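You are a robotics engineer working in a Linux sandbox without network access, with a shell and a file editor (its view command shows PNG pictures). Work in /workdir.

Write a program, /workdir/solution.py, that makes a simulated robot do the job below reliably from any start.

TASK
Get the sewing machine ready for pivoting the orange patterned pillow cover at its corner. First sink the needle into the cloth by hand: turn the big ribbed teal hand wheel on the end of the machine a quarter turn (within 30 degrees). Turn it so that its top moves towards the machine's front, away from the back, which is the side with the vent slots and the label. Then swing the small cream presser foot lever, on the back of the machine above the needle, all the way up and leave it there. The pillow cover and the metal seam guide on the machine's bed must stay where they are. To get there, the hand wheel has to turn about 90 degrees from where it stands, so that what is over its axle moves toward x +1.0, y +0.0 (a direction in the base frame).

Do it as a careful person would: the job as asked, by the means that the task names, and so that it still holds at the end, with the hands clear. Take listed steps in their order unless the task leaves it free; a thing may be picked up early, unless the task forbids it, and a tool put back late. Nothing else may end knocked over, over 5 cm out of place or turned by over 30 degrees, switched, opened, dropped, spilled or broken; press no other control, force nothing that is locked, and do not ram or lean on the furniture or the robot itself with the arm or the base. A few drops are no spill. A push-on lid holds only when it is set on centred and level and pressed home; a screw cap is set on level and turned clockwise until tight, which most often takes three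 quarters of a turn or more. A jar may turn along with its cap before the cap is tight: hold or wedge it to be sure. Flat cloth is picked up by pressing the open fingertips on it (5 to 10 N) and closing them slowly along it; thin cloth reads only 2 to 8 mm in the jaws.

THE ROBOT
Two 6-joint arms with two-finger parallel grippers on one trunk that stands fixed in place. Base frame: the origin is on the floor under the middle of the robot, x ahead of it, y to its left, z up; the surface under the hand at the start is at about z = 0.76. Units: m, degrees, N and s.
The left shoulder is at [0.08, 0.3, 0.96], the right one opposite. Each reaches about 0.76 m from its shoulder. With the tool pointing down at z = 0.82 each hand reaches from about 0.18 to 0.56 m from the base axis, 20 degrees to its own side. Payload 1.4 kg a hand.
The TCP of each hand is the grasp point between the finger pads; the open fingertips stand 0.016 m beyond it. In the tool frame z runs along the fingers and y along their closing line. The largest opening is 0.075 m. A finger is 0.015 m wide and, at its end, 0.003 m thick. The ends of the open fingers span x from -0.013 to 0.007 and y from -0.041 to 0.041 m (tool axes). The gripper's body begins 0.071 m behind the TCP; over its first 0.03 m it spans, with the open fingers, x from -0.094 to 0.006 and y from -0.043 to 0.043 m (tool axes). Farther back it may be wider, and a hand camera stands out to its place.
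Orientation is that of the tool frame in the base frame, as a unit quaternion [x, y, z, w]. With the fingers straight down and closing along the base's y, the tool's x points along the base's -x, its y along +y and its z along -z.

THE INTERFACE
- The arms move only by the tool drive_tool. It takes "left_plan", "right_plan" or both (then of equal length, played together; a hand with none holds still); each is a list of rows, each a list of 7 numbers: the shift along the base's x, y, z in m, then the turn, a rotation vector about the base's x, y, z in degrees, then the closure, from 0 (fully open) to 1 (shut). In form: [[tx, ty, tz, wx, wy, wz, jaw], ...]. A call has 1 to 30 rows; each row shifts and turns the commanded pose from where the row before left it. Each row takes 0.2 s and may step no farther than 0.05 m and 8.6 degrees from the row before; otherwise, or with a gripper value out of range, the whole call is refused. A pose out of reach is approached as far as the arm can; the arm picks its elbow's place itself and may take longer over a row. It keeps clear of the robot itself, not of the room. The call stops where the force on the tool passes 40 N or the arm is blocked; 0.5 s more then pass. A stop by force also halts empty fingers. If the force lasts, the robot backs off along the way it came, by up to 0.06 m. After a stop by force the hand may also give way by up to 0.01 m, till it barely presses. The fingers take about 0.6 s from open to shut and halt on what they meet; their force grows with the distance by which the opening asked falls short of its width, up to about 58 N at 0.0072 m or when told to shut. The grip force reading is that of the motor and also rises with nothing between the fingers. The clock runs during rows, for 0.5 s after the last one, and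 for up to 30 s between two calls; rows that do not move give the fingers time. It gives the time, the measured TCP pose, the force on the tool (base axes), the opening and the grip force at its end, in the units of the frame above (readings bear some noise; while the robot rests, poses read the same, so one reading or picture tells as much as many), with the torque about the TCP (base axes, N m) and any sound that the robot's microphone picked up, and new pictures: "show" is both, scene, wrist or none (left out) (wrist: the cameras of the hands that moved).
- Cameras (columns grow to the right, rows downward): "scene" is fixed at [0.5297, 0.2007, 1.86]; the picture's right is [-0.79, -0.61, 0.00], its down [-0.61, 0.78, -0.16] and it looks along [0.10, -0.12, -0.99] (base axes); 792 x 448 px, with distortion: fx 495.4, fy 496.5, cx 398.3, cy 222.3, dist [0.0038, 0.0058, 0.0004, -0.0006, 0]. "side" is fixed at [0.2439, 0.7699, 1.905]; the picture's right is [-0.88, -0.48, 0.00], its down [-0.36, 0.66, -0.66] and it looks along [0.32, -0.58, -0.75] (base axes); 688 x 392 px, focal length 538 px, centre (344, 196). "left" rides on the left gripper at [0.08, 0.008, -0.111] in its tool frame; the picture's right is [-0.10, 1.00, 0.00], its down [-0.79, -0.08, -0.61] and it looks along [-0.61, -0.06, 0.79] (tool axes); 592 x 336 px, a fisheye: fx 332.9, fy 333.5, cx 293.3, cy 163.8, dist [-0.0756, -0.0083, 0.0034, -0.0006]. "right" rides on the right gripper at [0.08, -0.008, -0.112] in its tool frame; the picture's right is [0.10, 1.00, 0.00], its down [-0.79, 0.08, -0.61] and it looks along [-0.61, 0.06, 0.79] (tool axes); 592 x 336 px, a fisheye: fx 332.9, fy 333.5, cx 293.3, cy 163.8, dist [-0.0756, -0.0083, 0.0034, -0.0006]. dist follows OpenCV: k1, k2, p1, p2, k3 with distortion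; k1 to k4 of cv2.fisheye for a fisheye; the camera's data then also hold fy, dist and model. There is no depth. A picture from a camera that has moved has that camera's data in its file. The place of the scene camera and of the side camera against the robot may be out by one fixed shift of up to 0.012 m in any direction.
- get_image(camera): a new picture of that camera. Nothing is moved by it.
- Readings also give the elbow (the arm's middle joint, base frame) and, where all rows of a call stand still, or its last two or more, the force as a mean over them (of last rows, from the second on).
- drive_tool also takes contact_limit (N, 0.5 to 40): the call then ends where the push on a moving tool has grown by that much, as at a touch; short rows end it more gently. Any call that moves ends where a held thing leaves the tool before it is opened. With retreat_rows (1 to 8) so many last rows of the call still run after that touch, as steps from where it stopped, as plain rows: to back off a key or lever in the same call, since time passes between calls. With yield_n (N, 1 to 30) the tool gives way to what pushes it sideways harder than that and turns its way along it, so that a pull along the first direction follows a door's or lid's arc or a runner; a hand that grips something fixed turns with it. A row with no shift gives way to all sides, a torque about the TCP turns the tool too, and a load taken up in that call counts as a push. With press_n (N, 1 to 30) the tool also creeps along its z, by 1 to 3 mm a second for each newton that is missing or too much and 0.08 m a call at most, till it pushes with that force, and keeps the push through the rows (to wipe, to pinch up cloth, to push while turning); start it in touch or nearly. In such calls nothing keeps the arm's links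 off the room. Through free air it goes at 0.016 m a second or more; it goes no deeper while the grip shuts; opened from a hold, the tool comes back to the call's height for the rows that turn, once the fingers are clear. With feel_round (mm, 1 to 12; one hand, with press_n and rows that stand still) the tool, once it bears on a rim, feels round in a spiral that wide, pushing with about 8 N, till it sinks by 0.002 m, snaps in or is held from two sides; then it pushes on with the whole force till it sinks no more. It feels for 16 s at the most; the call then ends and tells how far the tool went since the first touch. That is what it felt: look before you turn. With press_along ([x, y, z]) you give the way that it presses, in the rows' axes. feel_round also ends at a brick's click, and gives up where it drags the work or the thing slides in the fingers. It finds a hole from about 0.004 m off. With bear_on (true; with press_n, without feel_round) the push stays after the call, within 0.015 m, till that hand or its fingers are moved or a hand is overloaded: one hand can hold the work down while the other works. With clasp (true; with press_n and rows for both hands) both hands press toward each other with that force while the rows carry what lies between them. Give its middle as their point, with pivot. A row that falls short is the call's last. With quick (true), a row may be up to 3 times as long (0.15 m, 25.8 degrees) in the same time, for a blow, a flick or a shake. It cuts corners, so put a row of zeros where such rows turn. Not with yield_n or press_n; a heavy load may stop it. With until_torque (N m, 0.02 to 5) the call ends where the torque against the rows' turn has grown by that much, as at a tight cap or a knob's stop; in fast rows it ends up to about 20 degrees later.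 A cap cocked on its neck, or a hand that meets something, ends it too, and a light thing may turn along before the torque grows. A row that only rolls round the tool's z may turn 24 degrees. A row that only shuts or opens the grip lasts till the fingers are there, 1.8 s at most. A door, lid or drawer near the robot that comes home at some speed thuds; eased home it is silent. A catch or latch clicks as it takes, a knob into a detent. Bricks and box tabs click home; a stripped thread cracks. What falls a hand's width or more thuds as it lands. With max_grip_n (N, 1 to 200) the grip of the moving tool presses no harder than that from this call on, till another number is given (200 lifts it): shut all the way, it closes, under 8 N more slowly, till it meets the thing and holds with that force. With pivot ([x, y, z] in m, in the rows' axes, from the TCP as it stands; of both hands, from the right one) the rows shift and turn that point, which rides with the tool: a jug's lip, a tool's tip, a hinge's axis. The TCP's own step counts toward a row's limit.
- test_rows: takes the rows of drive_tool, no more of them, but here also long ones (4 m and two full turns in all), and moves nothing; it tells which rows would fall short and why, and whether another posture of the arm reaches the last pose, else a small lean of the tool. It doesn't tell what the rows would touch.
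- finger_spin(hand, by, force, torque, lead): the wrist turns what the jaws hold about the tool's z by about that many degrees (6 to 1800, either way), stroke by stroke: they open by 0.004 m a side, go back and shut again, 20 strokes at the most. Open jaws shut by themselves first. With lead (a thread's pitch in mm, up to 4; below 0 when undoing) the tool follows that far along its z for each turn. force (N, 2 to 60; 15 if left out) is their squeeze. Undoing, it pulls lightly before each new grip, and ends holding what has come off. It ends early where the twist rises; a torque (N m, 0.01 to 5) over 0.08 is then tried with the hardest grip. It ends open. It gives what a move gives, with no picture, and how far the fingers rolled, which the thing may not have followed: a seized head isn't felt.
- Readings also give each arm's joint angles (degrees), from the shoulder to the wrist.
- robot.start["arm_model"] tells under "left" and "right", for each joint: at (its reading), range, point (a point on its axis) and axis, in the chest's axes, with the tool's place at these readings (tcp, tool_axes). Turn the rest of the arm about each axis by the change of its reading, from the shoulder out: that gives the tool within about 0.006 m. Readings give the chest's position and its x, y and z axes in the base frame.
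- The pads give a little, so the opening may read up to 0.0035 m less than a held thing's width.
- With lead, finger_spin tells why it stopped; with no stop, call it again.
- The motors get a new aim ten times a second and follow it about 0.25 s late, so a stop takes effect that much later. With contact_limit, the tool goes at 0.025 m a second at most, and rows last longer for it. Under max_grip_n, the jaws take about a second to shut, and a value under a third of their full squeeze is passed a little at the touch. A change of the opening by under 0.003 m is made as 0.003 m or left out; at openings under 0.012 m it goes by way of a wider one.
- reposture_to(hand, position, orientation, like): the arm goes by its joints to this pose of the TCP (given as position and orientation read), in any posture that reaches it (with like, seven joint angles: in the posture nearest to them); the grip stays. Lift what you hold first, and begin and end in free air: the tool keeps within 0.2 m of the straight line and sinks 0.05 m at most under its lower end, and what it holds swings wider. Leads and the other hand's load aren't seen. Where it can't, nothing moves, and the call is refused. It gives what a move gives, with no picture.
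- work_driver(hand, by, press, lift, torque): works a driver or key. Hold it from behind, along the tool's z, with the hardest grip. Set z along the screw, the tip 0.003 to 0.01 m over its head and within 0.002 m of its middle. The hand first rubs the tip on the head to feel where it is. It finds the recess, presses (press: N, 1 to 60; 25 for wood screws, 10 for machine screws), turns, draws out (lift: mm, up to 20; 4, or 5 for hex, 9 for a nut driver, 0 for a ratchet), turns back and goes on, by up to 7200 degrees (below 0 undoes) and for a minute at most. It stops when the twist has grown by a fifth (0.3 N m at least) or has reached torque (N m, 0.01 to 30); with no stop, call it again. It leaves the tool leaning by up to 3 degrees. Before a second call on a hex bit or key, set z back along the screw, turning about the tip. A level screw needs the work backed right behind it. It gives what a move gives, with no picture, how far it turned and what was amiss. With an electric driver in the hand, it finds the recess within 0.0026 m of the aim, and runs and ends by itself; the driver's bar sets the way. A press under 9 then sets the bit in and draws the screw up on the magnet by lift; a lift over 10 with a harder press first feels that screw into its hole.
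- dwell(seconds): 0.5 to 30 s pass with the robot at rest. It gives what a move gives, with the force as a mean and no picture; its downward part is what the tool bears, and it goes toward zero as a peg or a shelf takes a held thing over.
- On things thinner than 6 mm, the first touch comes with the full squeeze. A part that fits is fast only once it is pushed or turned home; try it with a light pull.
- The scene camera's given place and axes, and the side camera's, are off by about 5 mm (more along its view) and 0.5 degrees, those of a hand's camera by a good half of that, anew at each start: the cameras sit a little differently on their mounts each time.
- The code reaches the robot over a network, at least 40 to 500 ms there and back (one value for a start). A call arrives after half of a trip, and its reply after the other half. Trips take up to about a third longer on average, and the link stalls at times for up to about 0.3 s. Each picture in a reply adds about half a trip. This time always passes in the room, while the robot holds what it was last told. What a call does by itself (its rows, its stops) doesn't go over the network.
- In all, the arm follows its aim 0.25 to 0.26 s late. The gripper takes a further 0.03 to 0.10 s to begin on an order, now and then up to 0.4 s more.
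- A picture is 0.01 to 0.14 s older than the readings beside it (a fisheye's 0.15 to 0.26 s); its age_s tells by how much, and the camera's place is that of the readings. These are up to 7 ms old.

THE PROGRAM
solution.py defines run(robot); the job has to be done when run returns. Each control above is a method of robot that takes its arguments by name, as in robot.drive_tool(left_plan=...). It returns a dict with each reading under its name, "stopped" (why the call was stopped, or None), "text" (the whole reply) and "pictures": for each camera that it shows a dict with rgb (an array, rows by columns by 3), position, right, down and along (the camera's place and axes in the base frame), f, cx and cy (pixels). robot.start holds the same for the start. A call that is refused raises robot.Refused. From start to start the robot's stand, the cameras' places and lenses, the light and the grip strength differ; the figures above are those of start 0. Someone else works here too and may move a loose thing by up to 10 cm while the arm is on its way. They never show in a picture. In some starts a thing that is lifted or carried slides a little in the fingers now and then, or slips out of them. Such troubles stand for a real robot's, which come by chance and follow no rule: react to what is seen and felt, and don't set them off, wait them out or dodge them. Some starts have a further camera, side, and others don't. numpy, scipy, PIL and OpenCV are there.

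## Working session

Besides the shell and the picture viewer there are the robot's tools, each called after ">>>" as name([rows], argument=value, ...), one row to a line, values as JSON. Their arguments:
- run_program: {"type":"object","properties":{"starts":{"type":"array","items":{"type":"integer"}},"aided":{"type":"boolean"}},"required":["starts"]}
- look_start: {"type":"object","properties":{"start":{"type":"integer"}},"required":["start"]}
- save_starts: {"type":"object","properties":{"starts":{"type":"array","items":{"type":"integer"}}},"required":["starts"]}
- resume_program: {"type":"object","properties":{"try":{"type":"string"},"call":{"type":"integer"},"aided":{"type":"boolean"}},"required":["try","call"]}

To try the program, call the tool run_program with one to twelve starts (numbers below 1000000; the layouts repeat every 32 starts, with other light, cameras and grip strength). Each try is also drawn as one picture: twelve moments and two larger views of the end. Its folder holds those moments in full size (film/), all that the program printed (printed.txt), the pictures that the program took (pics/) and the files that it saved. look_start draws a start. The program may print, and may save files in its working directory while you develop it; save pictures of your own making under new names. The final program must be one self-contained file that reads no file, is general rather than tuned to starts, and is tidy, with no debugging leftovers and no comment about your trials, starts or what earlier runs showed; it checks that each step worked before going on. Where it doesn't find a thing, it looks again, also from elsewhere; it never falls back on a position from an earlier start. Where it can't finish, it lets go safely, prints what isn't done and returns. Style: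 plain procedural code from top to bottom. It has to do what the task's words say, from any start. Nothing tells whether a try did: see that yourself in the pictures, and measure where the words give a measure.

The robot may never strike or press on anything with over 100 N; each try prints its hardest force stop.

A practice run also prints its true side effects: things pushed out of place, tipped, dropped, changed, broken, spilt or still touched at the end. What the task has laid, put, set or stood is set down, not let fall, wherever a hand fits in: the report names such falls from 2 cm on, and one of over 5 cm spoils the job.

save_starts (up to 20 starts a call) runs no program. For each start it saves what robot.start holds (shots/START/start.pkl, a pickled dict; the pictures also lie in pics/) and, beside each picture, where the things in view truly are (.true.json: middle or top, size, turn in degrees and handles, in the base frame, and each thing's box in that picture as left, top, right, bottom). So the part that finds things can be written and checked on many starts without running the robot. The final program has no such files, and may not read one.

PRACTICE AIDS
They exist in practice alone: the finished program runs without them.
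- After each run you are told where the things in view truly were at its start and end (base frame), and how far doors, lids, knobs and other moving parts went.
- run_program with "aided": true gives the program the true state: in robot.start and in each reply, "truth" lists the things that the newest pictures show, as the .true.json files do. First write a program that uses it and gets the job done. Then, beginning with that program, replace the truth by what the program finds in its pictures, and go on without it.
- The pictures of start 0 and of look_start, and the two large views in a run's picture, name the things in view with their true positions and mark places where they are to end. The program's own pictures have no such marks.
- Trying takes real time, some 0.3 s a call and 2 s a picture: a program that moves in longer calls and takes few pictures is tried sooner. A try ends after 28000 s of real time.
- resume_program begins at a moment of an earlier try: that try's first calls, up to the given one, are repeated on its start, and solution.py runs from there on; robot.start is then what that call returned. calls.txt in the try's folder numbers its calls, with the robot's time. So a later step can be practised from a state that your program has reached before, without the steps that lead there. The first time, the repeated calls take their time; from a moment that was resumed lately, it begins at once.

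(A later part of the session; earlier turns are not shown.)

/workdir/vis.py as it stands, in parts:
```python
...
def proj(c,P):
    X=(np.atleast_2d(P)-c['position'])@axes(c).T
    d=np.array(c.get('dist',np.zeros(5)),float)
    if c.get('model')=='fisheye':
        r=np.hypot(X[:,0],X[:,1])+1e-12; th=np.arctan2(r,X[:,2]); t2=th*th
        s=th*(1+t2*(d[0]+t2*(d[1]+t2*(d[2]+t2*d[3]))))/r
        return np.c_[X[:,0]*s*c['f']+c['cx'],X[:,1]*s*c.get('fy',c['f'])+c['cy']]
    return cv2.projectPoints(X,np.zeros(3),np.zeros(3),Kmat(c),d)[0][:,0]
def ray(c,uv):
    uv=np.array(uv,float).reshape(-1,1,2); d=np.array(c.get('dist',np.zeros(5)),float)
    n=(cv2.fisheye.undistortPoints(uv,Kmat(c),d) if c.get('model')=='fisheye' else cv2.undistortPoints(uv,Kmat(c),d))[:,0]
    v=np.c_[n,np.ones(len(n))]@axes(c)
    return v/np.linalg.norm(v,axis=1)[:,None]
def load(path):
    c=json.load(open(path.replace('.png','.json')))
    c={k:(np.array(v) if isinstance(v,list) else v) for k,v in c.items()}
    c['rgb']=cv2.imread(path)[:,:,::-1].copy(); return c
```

View /workdir/pics/a.png

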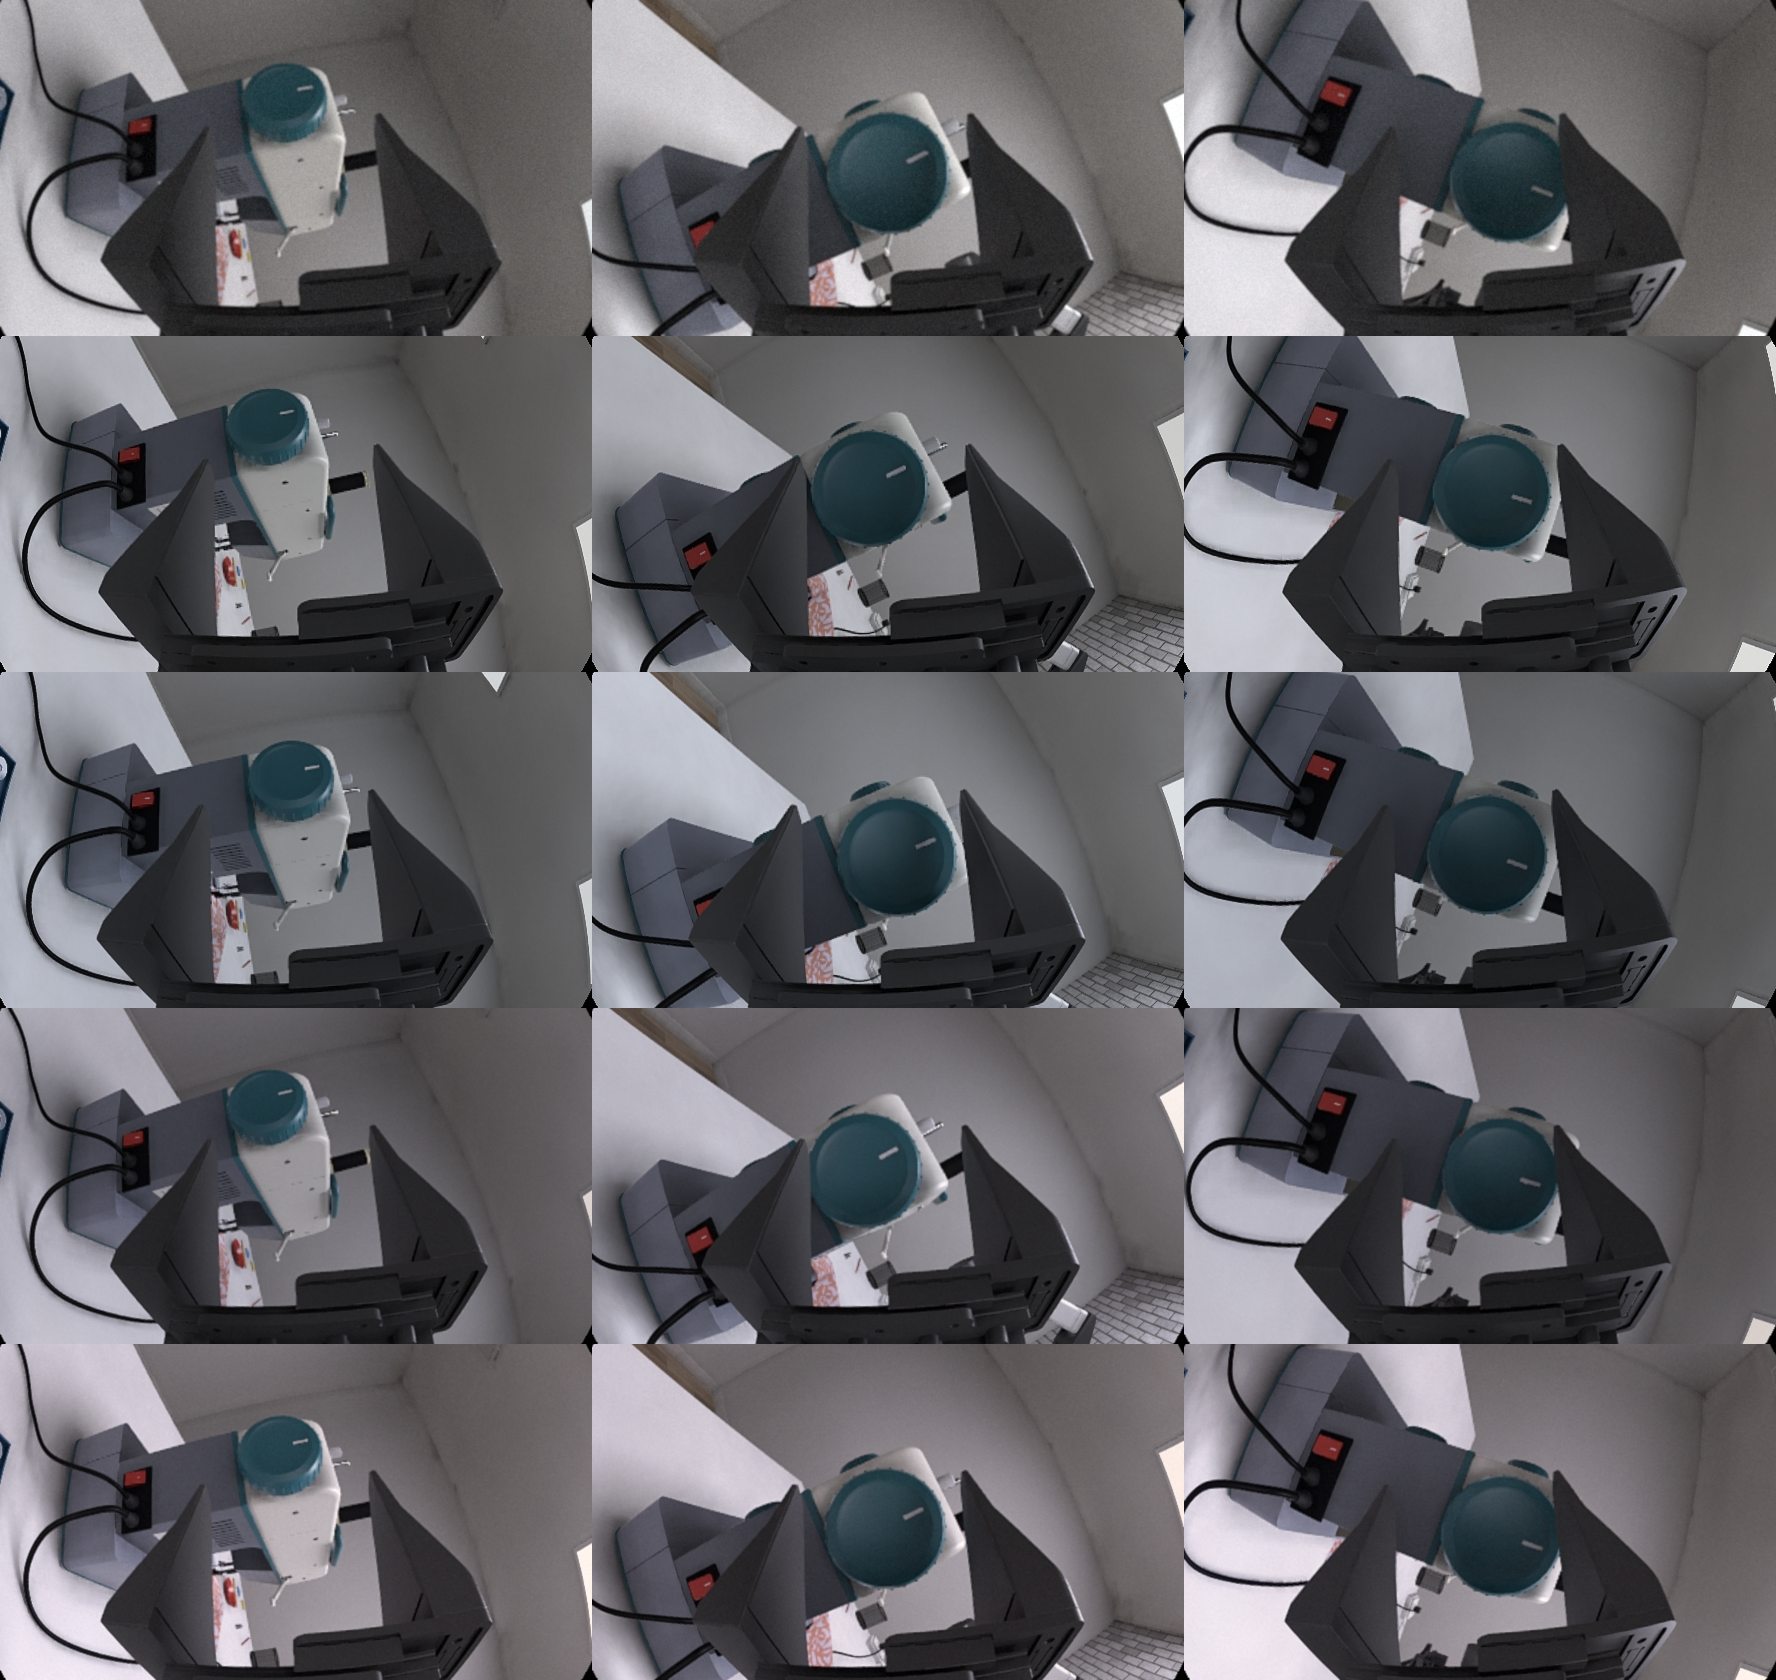

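View /workdir/pics/b.png

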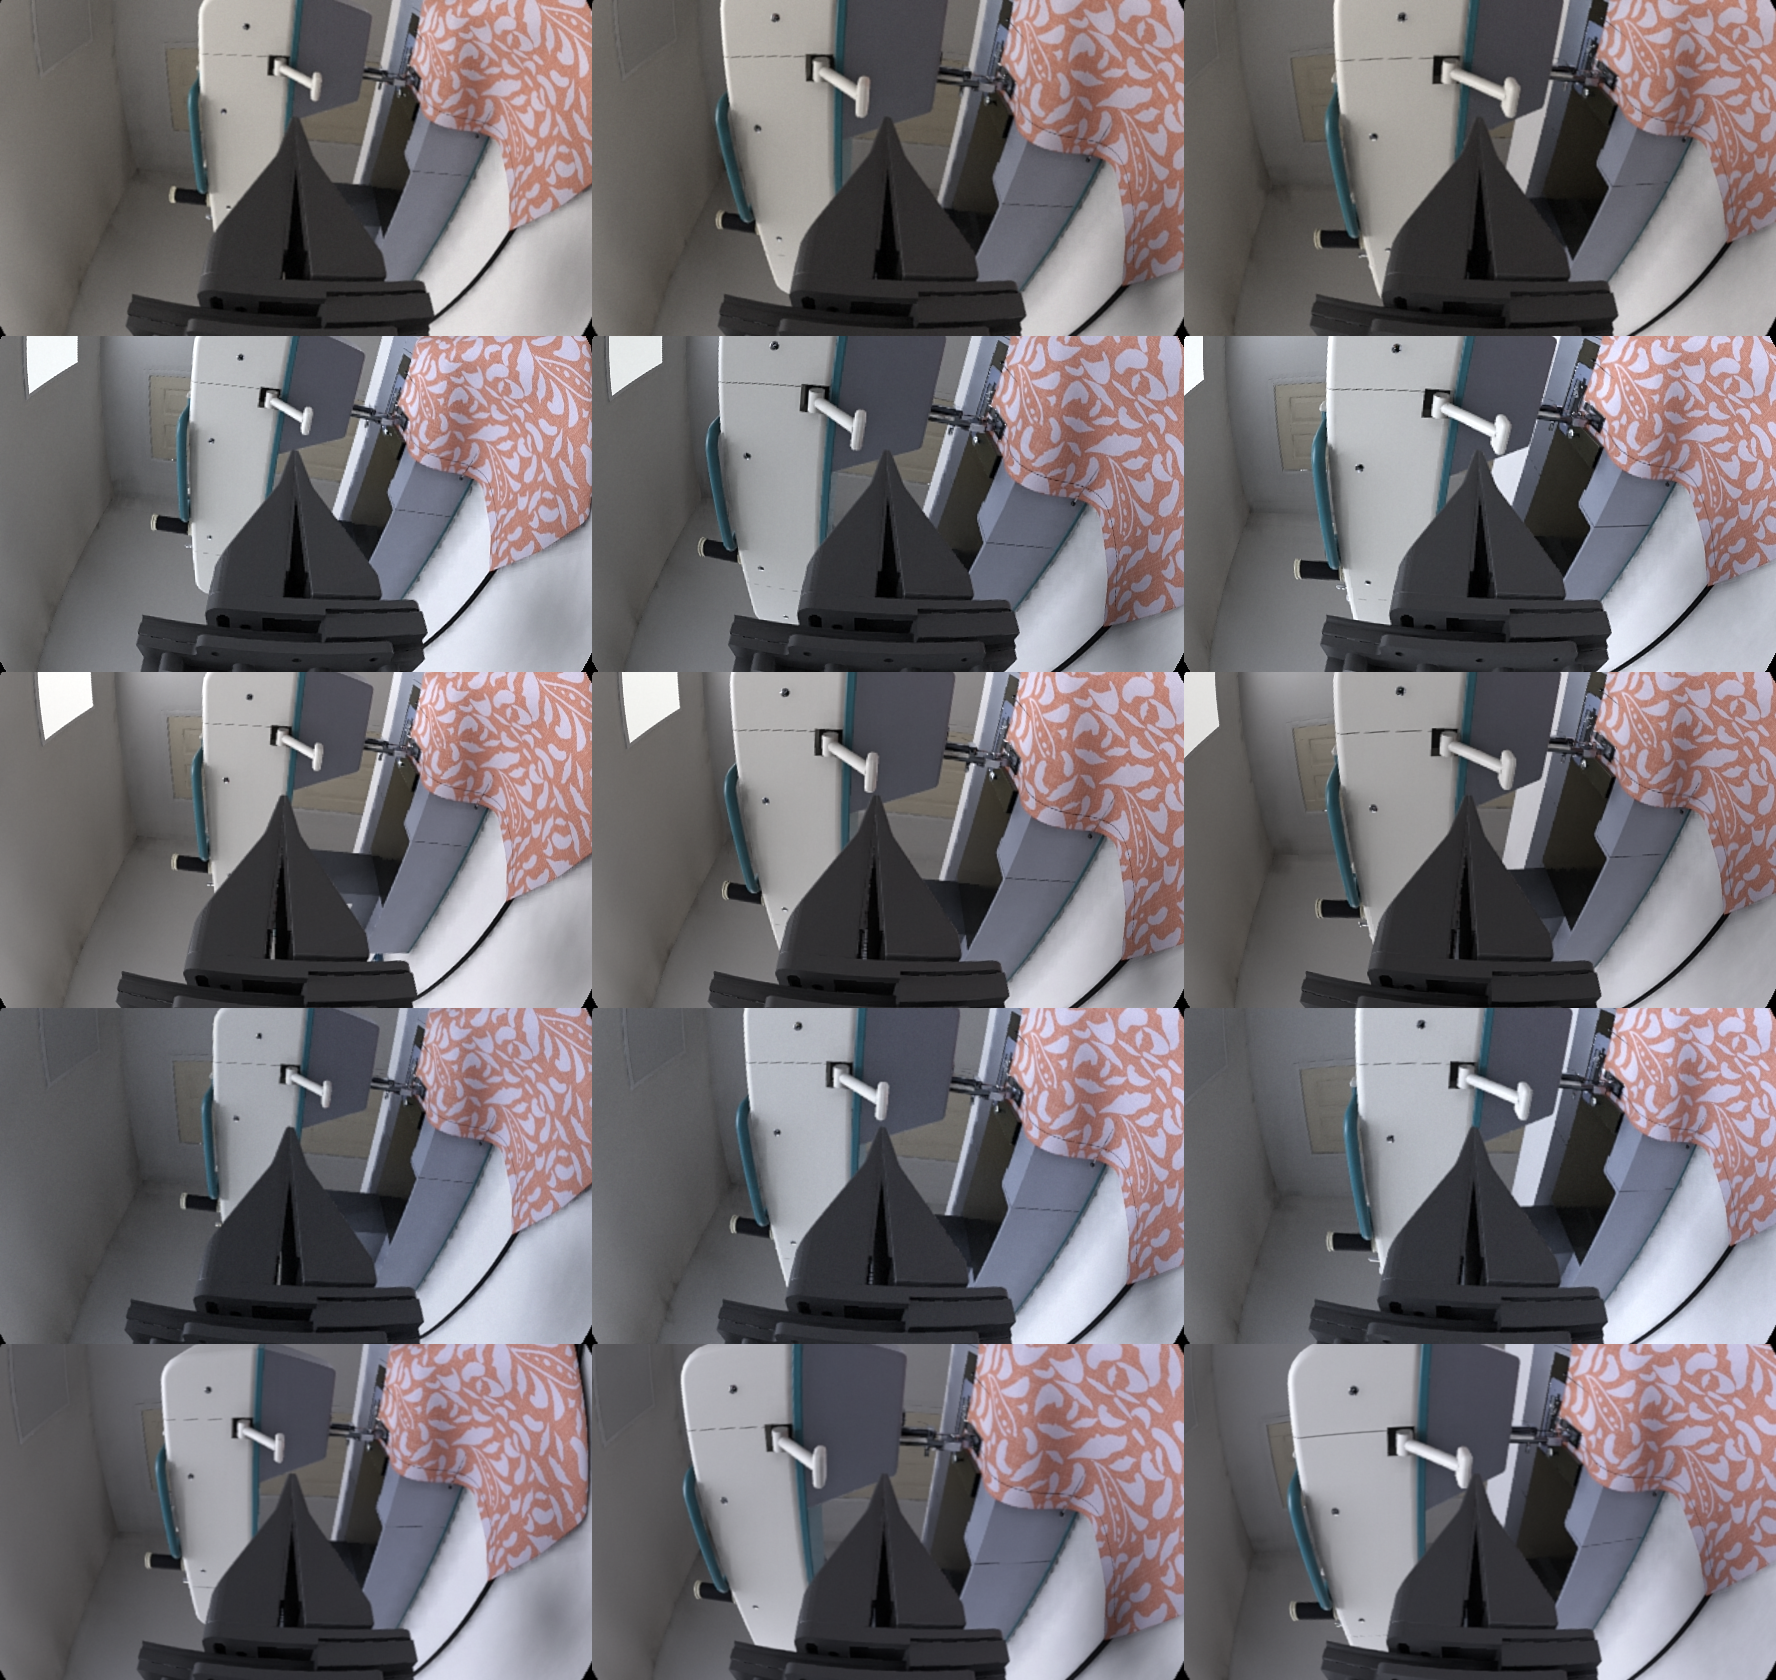

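```bash
cd /workdir; cat > per.py <<'E'
from vis import *
def pose(r,h):
    return np.array(r[h+'_position']),Ro.from_quat(r[h+'_orientation']).as_matrix()
def tip_pixel(c,guess):
    k=4; half=36
    u0,v0=np.round(guess).astype(int)
    patch=c['rgb'][v0-half:v0+half,u0-half:u0+half].astype(np.float32)
    light=cv2.resize(cv2.GaussianBlur(patch[:,:,2],(0,0),.7),None,fx=k,fy=k,interpolation=cv2.INTER_CUBIC)
    low=np.percentile(light[-12*k:],15)
    level=(low+np.median(light[:half*k]))/2
    for _ in range(2):
        lab,n=ndi.label(light<level)
        ids=lab[-1][lab[-1]>0]
        if not len(ids): return None
        vs,us=np.nonzero(lab==np.bincount(ids).argmax())
        top=vs<vs.min()+3*k
        u,v=int(us[top].mean()),vs.min()
        if v<6*k: return None
        level=(np.median(light[v-6*k:v-2*k,max(u-3*k,0):u+3*k])+np.median(light[vs[vs<v+8*k],us[vs<v+8*k]]))/2
    return np.array([us[top].mean()+.5,v])/k-.5+[u0-half,v0-half]
if __name__=='__main__':
    out={'left':[],'right':[]}; ims=[]
    for cam in out:
        for i in range(20):
            s=pickle.load(open(f'shots/{i}/start.pkl','rb')); c=s['pictures'][cam]
            p,R=pose(s,cam)
            g=proj(c,p+np.array([[.006,-.039,.016],[.006,.039,.016]])@R.T)
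            uv=[tip_pixel(c,x) for x in g]
            if uv[0] is None or uv[1] is None: print(cam,i,'fail',uv); continue
            d=ray(c,uv)@R
            # tips differ along tool y only
            A=np.c_[-d[0],d[1]]; t=np.linalg.lstsq(A,[0,.078,0],rcond=None)[0]
            mid=(d[0]*t[0]+d[1]*t[1])/2
            cp=R.T@(c['position']-p)
            print(cam,i,np.round(np.array(uv)-g,1).ravel(),(mid+cp)*1000,((A@t-[0,.078,0])*1000).round(2))
            out[cam].append(mid+cp)
        print(np.mean(out[cam],0),np.std(out[cam],0))
E
python3 per.py
```

```text
left 0 [ -7.5  -8.  -12.5  -8.6] [ 7.6378 -4.7294 21.5763] [ 0.11 -0.    0.06]
left 1 [-1.5 -3.6 -0.3 -2.7] [ 7.7808 -0.2693 15.8849] [-0.43 -0.   -0.24]
left 2 [-1.4 -6.8 -0.6 -7.7] [ 9.2471 -0.1335 16.9929] [ 0.21 -0.    0.12]
left 3 [ -7.4   3.7   9.4 -17.3] [16.6888  1.4304  3.1551] [ 6.94 -0.81  3.8 ]
left 4 [ 1.3  1.9 -2.5  2.5] [ 3.3689 -0.5529 18.4892] [-0.09 -0.   -0.05]
left 5 [ 0.4 -0.1  0.7 -1.7] [ 6.5133  0.3179 15.8909] [ 0.61 -0.01  0.36]
left 6 [ -1.2   0.2   7.  -18.8] [14.2199  2.1172  9.6021] [ 6.84 -0.78  3.71]
left 7 [ 1.9  1.  -6.1  1.8] [ 1.7141 -1.4449 22.1004] [-0.1  -0.   -0.06]
left 8 [ -5.   10.9  14.8 -19.8] [17.8374  3.1808 -0.9948] [10.04 -1.73  5.61]
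left 9 [-2.8 -4.6 -1.3 -5.6] [ 8.8108 -0.6952 15.9012] [ 0.23 -0.    0.13]
left 10 [0.9 2.5 4.  1.4] [ 6.5811  1.2031 13.1437] [ 0.4  -0.    0.24]
left 11 [5.8 4.4 5.6 4.4] [ 3.9476  2.5379 15.1746] [ 0.18 -0.    0.11]
left 12 [7.6 3.9 3.  3.5] [ 2.0839  2.1903 18.7992] [ 0.48 -0.    0.29]
left 13 [-6.5  0.4 -8.4 -0.1] [ 5.5376 -3.6637 17.227 ] [ 0.1  -0.    0.06]
left 14 [-1.2 -3.2 -0.9 -6.5] [ 8.2009 -0.2925 16.6302] [ 1.24 -0.03  0.69]
left 15 [  2.4  -0.2  -1.5 -16.7] [ 8.8182  0.5197 18.6767] [ 6.69 -0.75  3.63]
left 16 [ 3.8 -3.1  5.2 -3.6] [ 7.7353  2.3077 15.7179] [ 0.2  -0.    0.11]
left 17 [ 3.7 -9.7  5.7 -9.8] [10.4467  2.6959 16.7553] [ 0.04 -0.    0.02]
left 18 [-0.   1.1  0.9  0.1] [ 6.2155  0.2315 15.0559] [ 0.38 -0.    0.22]
left 19 [-5.7 -2.4 -7.6 -2.4] [ 6.4848 -3.1784 17.8258] [-0.12 -0.   -0.07]
[0.008  0.0002 0.0152] [0.0042 0.0021 0.0054]
right 0 [-2.3 -1.8  3.7 -0.8] [ 9.2991  0.0056 11.691 ] [-0.18 -0.   -0.1 ]
right 1 [-5.5 -3.   2.1 -1.5] [10.1037 -1.2067 10.7819] [-0.35 -0.   -0.2 ]
right 2 [ 1.5 -9.8  2.  -9.1] [10.0158  0.4083 17.8306] [-0.15 -0.   -0.08]
right 3 [-11.9   2.9  -5.    3.2] [ 7.5535 -4.0322 10.1418] [-0.1  -0.   -0.06]
right 4 [-6.3  5.2 -0.9  5.4] [ 6.3534 -1.7085 10.5769] [ 0.02 -0.    0.01]
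right 5 [-0.5  0.2 -4.3 -0. ] [ 4.0375 -1.0071 19.1067] [-0.09 -0.   -0.05]
right 6 [-0.4  0.1  8.1  1.7] [9.7661 1.434  9.2076] [-0.24 -0.   -0.14]
right 7 [-5.6 -0.7 -1.3  0. ] [ 7.93   -1.783  12.7343] [-0.23 -0.   -0.13]
right 8 [-1.6  6.8 -1.7  6.6] [ 3.2878 -0.4918 14.4558] [ 0.01 -0.    0.01]
right 9 [3.3 4.3 3.6 3.8] [ 4.7772  1.814  14.7164] [ 0.2  -0.    0.12]
right 10 [-8.3  1.4 -4.2  1.7] [ 6.9329 -3.0309 12.58  ] [-0.14 -0.   -0.08]
right 11 [ 7.3 -3.2  6.8 -3. ] [ 7.3605  3.2866 17.0607] [ 0.13 -0.    0.07]
right 12 [-1.2 -4.2  6.8 -2.5] [11.0413  0.8737 10.6317] [-0.31 -0.   -0.18]
right 13 [ 2.8 -0.3  2.8 -0.7] [ 6.3076  1.343  16.1444] [ 0.24 -0.    0.14]
right 14 [4.7 6.  1.  5.3] [ 2.1906  1.7671 17.5477] [ 0.15 -0.    0.09]
right 15 [-1.3  3.3  2.4  4.2] [ 6.33    0.2641 12.1981] [-0.26 -0.   -0.15]
right 16 [-7.7 -0.9 -3.7 -1.2] [ 7.9271 -2.849  13.2635] [ 0.15 -0.    0.09]
right 17 [-14.   -1.7 -13.3  -2.5] [ 6.4487 -6.6141 16.1367] [ 0.02 -0.    0.01]
right 18 [-6.3  2.7 -1.9  3. ] [ 6.6904 -1.9629 11.9897] [-0.07 -0.   -0.04]
right 19 [-6.3  2.5 -4.   2.6] [ 5.8063 -2.4263 13.6917] [-0.1  -0.   -0.06]
[ 0.007  -0.0008  0.0136] [0.0023 0.0023 0.0028]
```

```bash
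cd /workdir; cat >> per.py <<'E'

WHEEL_R=.034
def sample(img,uv):
    uv=np.asarray(uv); return ndi.map_coordinates(img,[uv[...,1],uv[...,0]],order=1,mode='constant')
def balanced(c,blur):
    rgb=cv2.GaussianBlur(c['rgb'].astype(np.float32),(0,0),blur)
    grey=rgb.mean(2); plain=(np.ptp(rgb,axis=2)<.25*grey)&(grey>50)&(grey<235)
    return rgb/np.median(rgb[plain]/grey[plain][:,None],axis=0)
def tealness(rgb):
    r,g,b=np.moveaxis(rgb,2,0)
    return np.clip((g-r)/(g+r+20)/.12-.5,0,1)*np.clip(2.5-np.abs((b-g)/(b+g+20)-.05)/.05,0,1)
def ring(centre,radius,angles):
    return centre+np.stack(np.broadcast_arrays(radius*np.sin(angles),0*angles,radius*np.cos(angles)),-1)
def find_wheel(c,guess,dbg=None):
    rgb=balanced(c,.8)
    mask=ndi.binary_fill_holes(tealness(cv2.GaussianBlur(rgb,(0,0),1.5))>.4)
    depth=ndi.distance_transform_edt(mask)
    size=WHEEL_R*c['f']/np.linalg.norm(guess-c['position'])
    v,u=np.unravel_index(depth.argmax(),depth.shape)
    if not .5*size<depth[v,u]<1.5*size: return None
    centre=c['position']+ray(c,[u,v])[0]*WHEEL_R*c['f']/depth[v,u]
    chroma=rgb[:,:,1]-rgb[:,:,0]
    ang=np.radians(np.arange(0,360,4.)); rad=np.linspace(.75,1.25,101)*WHEEL_R
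    for _ in range(3):
        uv=proj(c,ring(centre,rad[None],ang[:,None]).reshape(-1,3)).reshape(len(ang),len(rad),2)
        prof=sample(chroma,uv)
        fall=-ndi.gaussian_filter1d(prof,3,axis=1,order=1,mode='nearest')
        pts=uv[np.arange(len(ang)),fall.argmax(1)]
        d=ray(c,pts)
        def res(x):
            hit=c['position']+d*((x[1]-c['position'][1])/d[:,1])[:,None]
            return (np.linalg.norm(hit-x,axis=1)-WHEEL_R)*1000
        fit=least_squares(res,centre,loss='cauchy',f_scale=.4,x_scale=.001)
        centre=fit.x
    good=(np.abs(fit.fun)<1).mean()
    ang2=np.radians(np.arange(0,360,1.)); rad=np.linspace(.42,.68,8)*WHEEL_R
    face=centre+[0,.003,0]
    uv=proj(c,ring(face,rad[None],ang2[:,None]).reshape(-1,3)).reshape(360,8,2)
    line=sample(rgb[:,:,0],uv).mean(1)
    line=ndi.gaussian_filter1d(line-ndi.median_filter(line,41,mode='wrap'),2,mode='wrap')
    mark=line.argmax()
    if dbg is not None:
        k=2; im=cv2.resize(np.uint8(255*(c['rgb'][:,:,::-1]/255)**.7),None,fx=k,fy=k,interpolation=cv2.INTER_CUBIC)
        for q,e in zip(pts,fit.fun): cv2.circle(im,tuple(np.int32((q+.5)*k)),1,(0,255,0) if abs(e)<1 else (0,0,255),-1)
        for q in uv[mark]: cv2.circle(im,tuple(np.int32((q+.5)*k)),1,(0,0,255),-1)
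        u=proj(c,centre)[0]*k
        dbg.append(cv2.getRectSubPix(im,(340,340),(float(u[0]),float(u[1]))))
    return centre,good,mark,line.max(),np.median(np.abs(fit.fun))
E
cat > t6.py <<'E'
from per import *
rows=[]
for s in (1,2,3,7,8):
    log=pickle.load(open(f'runs/004_start{s}/log.pkl','rb')); dbg=[]
    W=np.array([t for t in log[0][2]['truth'] if t['name']=='hand wheel'][0]['pivot'])
    for tag,cam,g,r in log:
        if tag[0]!='a': continue
        c=g['pictures'][cam]; o=find_wheel(c,W,dbg)
        print(s,tag,((o[0]-W)*1000).round(1),np.round(o[1:],2))
    rows.append(np.hstack(dbg))
cv2.imwrite('pics/a.png',np.vstack(rows))
E
python3 t6.py
```

```text
1 a0 [-24.3  34.    3.4] [ 0.56 12.   52.75  0.78]
1 a1 [-7.1 16.7  2.6] [ 0.77  3.   73.62  0.18]
1 a2 [-5.4 11.4  3.4] [ 0.8   0.   62.96  0.17]
1 a3 [-4.5 11.1  4.6] [ 0.84  0.   61.12  0.32]
1 a4 [-3.6 10.4  5.8] [ 0.66  0.   51.63  0.35]
1 a5 [-5.7 11.8  3.2] [ 0.82  0.   55.87  0.25]
2 a0 [-13.   41.   -7.1] [ 0.41 12.   50.7   1.2 ]
2 a1 [ 8.1 21.3 -3. ] [ 0.79  5.   77.74  0.32]
2 a2 [11.1  9.4 -1.5] [ 0.93  2.   68.74  0.14]
2 a3 [10.1  9.4 -4.1] [ 0.84  1.   58.94  0.17]
2 a4 [ 8.   8.  -5.7] [ 0.87  1.   56.68  0.17]
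2 a5 [10.9 10.  -1.5] [ 0.91  1.   70.12  0.15]
3 a0 [-29.8  31.4   7.1] [ 0.51  8.   66.76  0.98]
3 a1 [-14.6  14.2   5.1] [ 0.86  0.   84.97  0.16]
3 a2 [-12.7   8.8   4.8] [  0.84 358.    57.31   0.16]
3 a3 [-11.9   9.7   7.1] [  0.68 358.    53.36   0.2 ]
3 a4 [-8.8  9.5  7.7] [  0.84 358.    48.83   0.17]
3 a5 [-13.3   8.5   4.9] [  0.86 358.    63.26   0.16]
7 a0 [-13.4  27.5  -9.9] [ 0.47 16.   50.44  1.15]
7 a1 [ 3.4 12.1 -9.2] [ 0.78  8.   76.39  0.34]
7 a2 [ 6.2  5.  -7.8] [ 0.91  5.   85.65  0.17]
7 a3 [ 4.2  4.7 -5.9] [ 0.86  4.   54.4   0.17]
7 a4 [ 2.1  4.3 -4. ] [ 0.81  4.   48.91  0.16]
7 a5 [ 6.4  5.1 -7.5] [ 0.89  4.   78.43  0.17]
8 a0 [-27.9  31.1  -1.5] [ 0.54 11.   66.63  0.93]
8 a1 [-11.5  16.3  -2.9] [ 0.84  2.   92.    0.18]
8 a2 [-9.6 11.5 -1.9] [ 0.84  0.   62.5   0.17]
8 a3 [-10.8  11.1   1.9] [ 0.74  0.   74.02  0.18]
8 a4 [-10.2  11.3   5. ] [ 0.73  1.   53.85  0.18]
8 a5 [-9.7 11.5 -1.7] [ 0.82  0.   56.03  0.17]
```

View /workdir/pics/a.png

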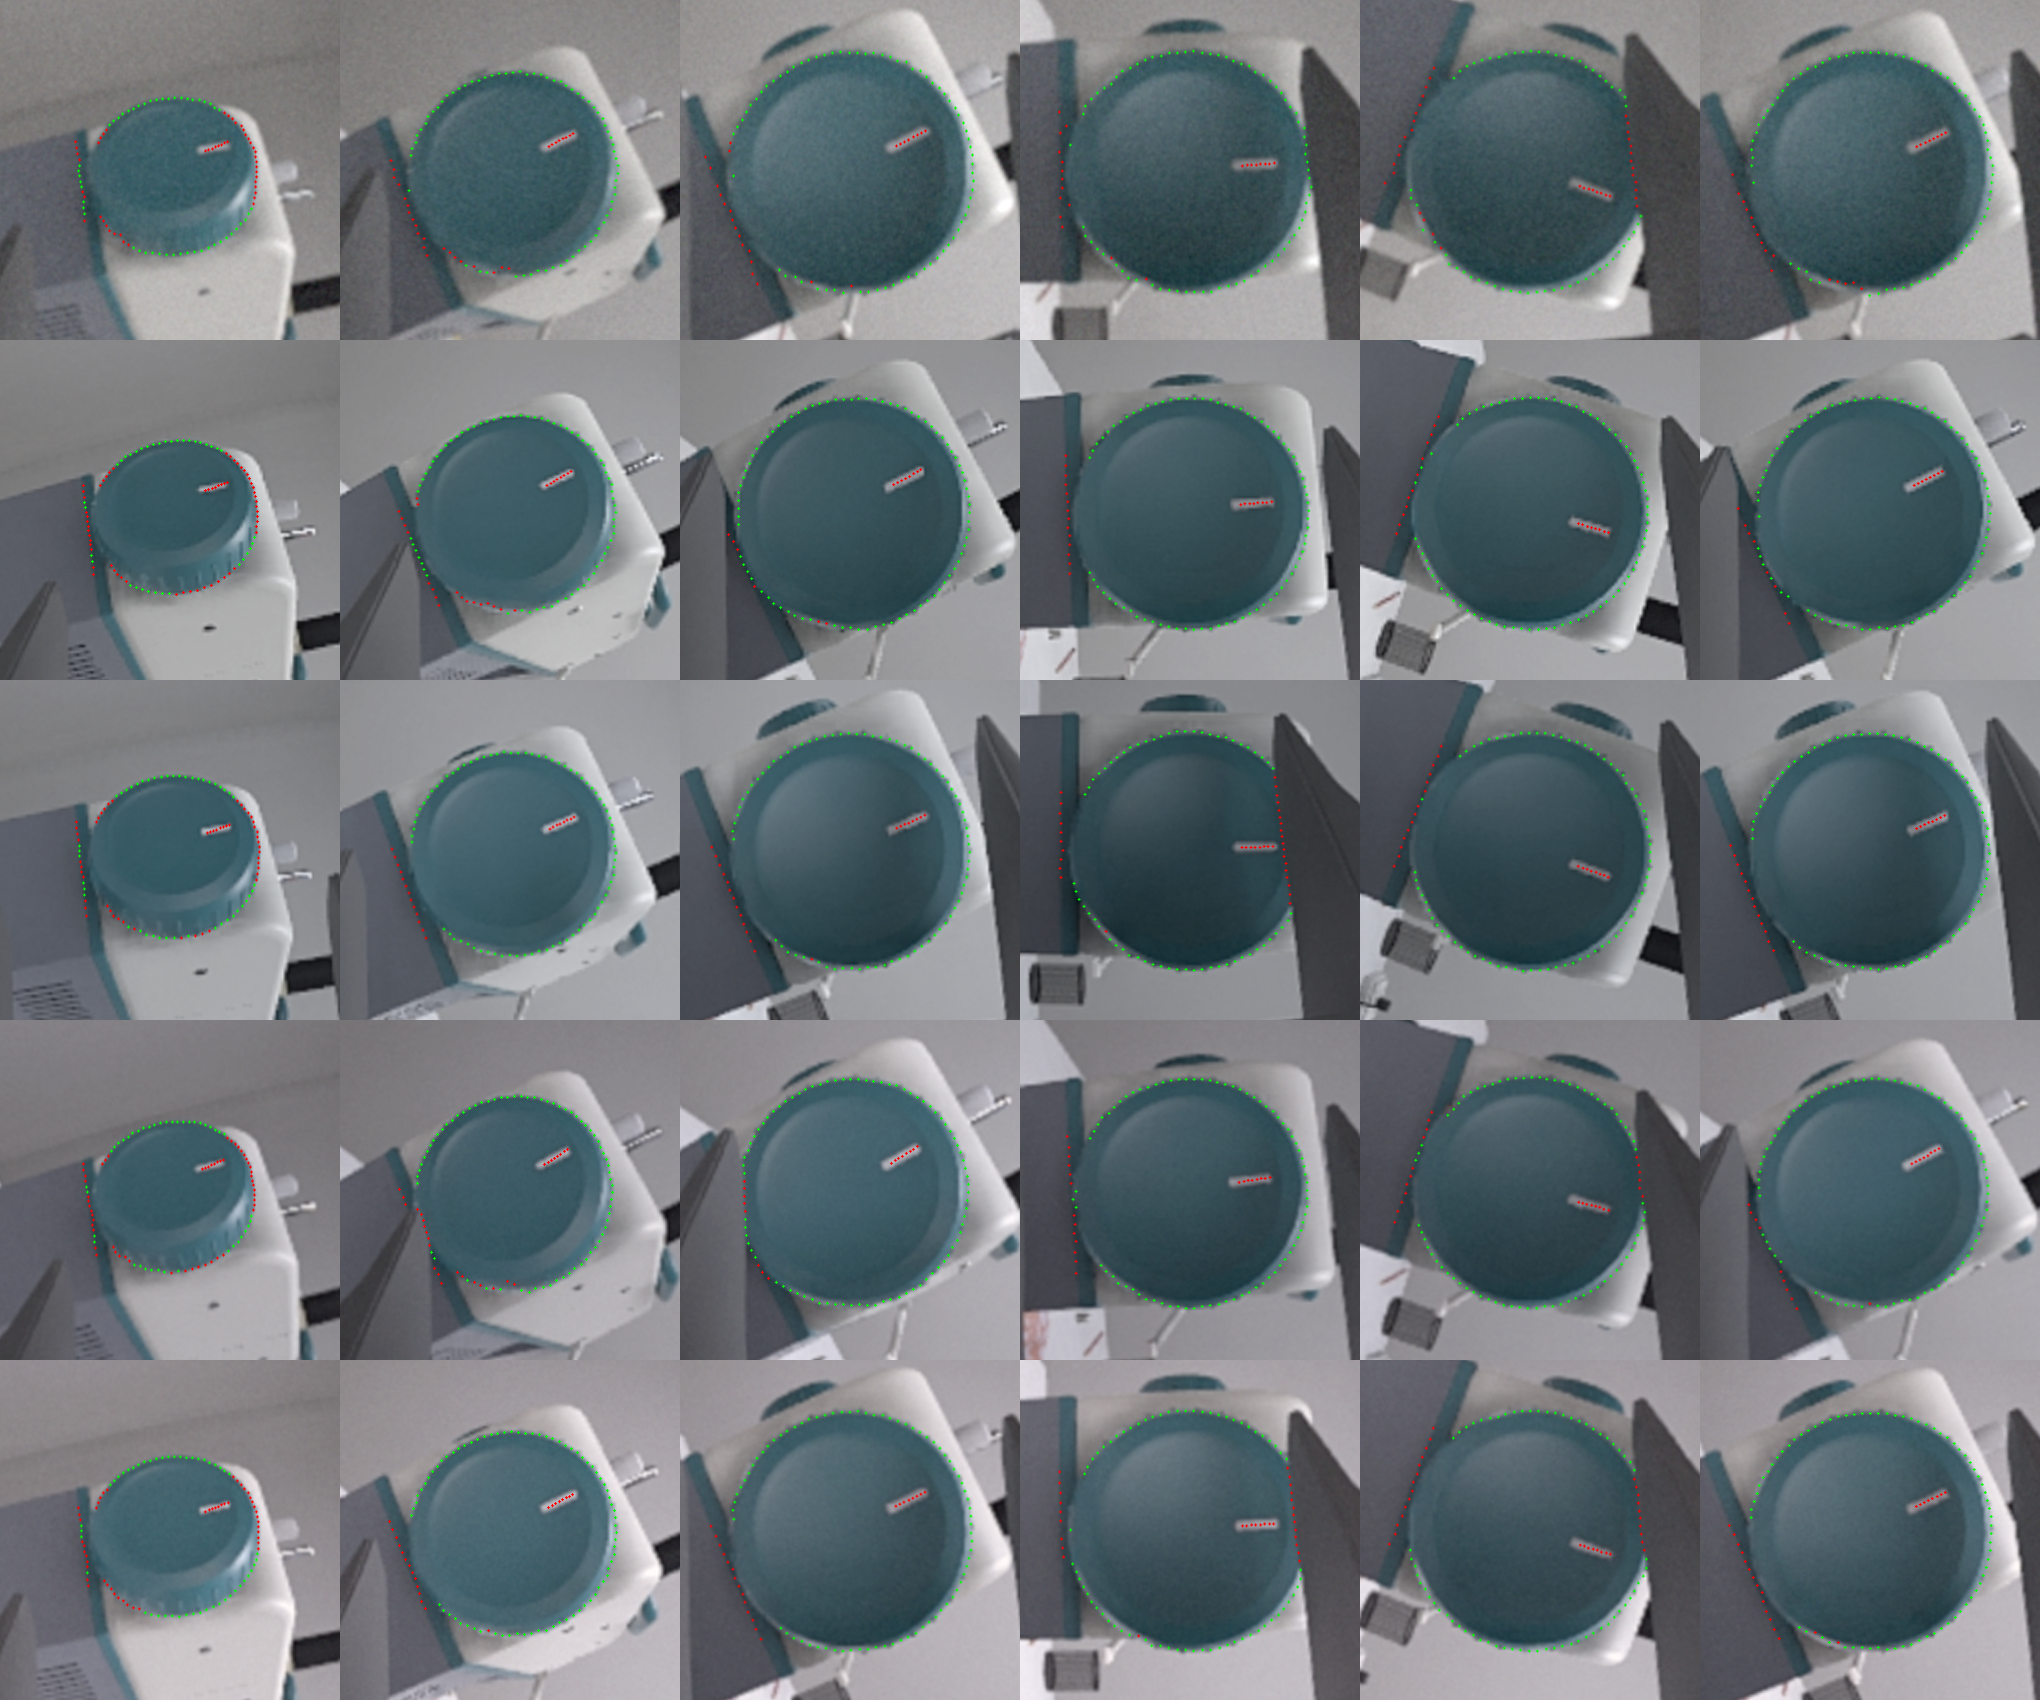

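```bash
cd /workdir; cat > t7.py <<'E'
from per import *
rows=[]
for s in (1,2,8):
    log=pickle.load(open(f'runs/004_start{s}/log.pkl','rb')); ims=[]
    L=np.array([t for t in log[0][2]['truth'] if t['name']=='presser foot lever'][0]['pivot'])
    for tag,cam,g,r in log:
        if tag not in('c0','c2','c4','c5'): continue
        c=g['pictures'][cam]
        Y,Z=np.meshgrid(np.arange(.09,-.08,-.0004),np.arange(.09,-.08,-.0004))
        uv=proj(c,L+np.c_[0*Y.ravel(),Y.ravel(),Z.ravel()]).astype(np.float32)
        im=cv2.remap(np.ascontiguousarray(c['rgb'][:,:,::-1]),uv[:,0].reshape(Y.shape),uv[:,1].reshape(Y.shape),cv2.INTER_CUBIC)
        cv2.circle(im,(225,225),3,(0,0,255),-1)
        ims.append(im)
    rows.append(np.hstack(ims))
cv2.imwrite('pics/a.png',np.vstack(rows))
E
python3 t7.py
```

```text
(no output)
```

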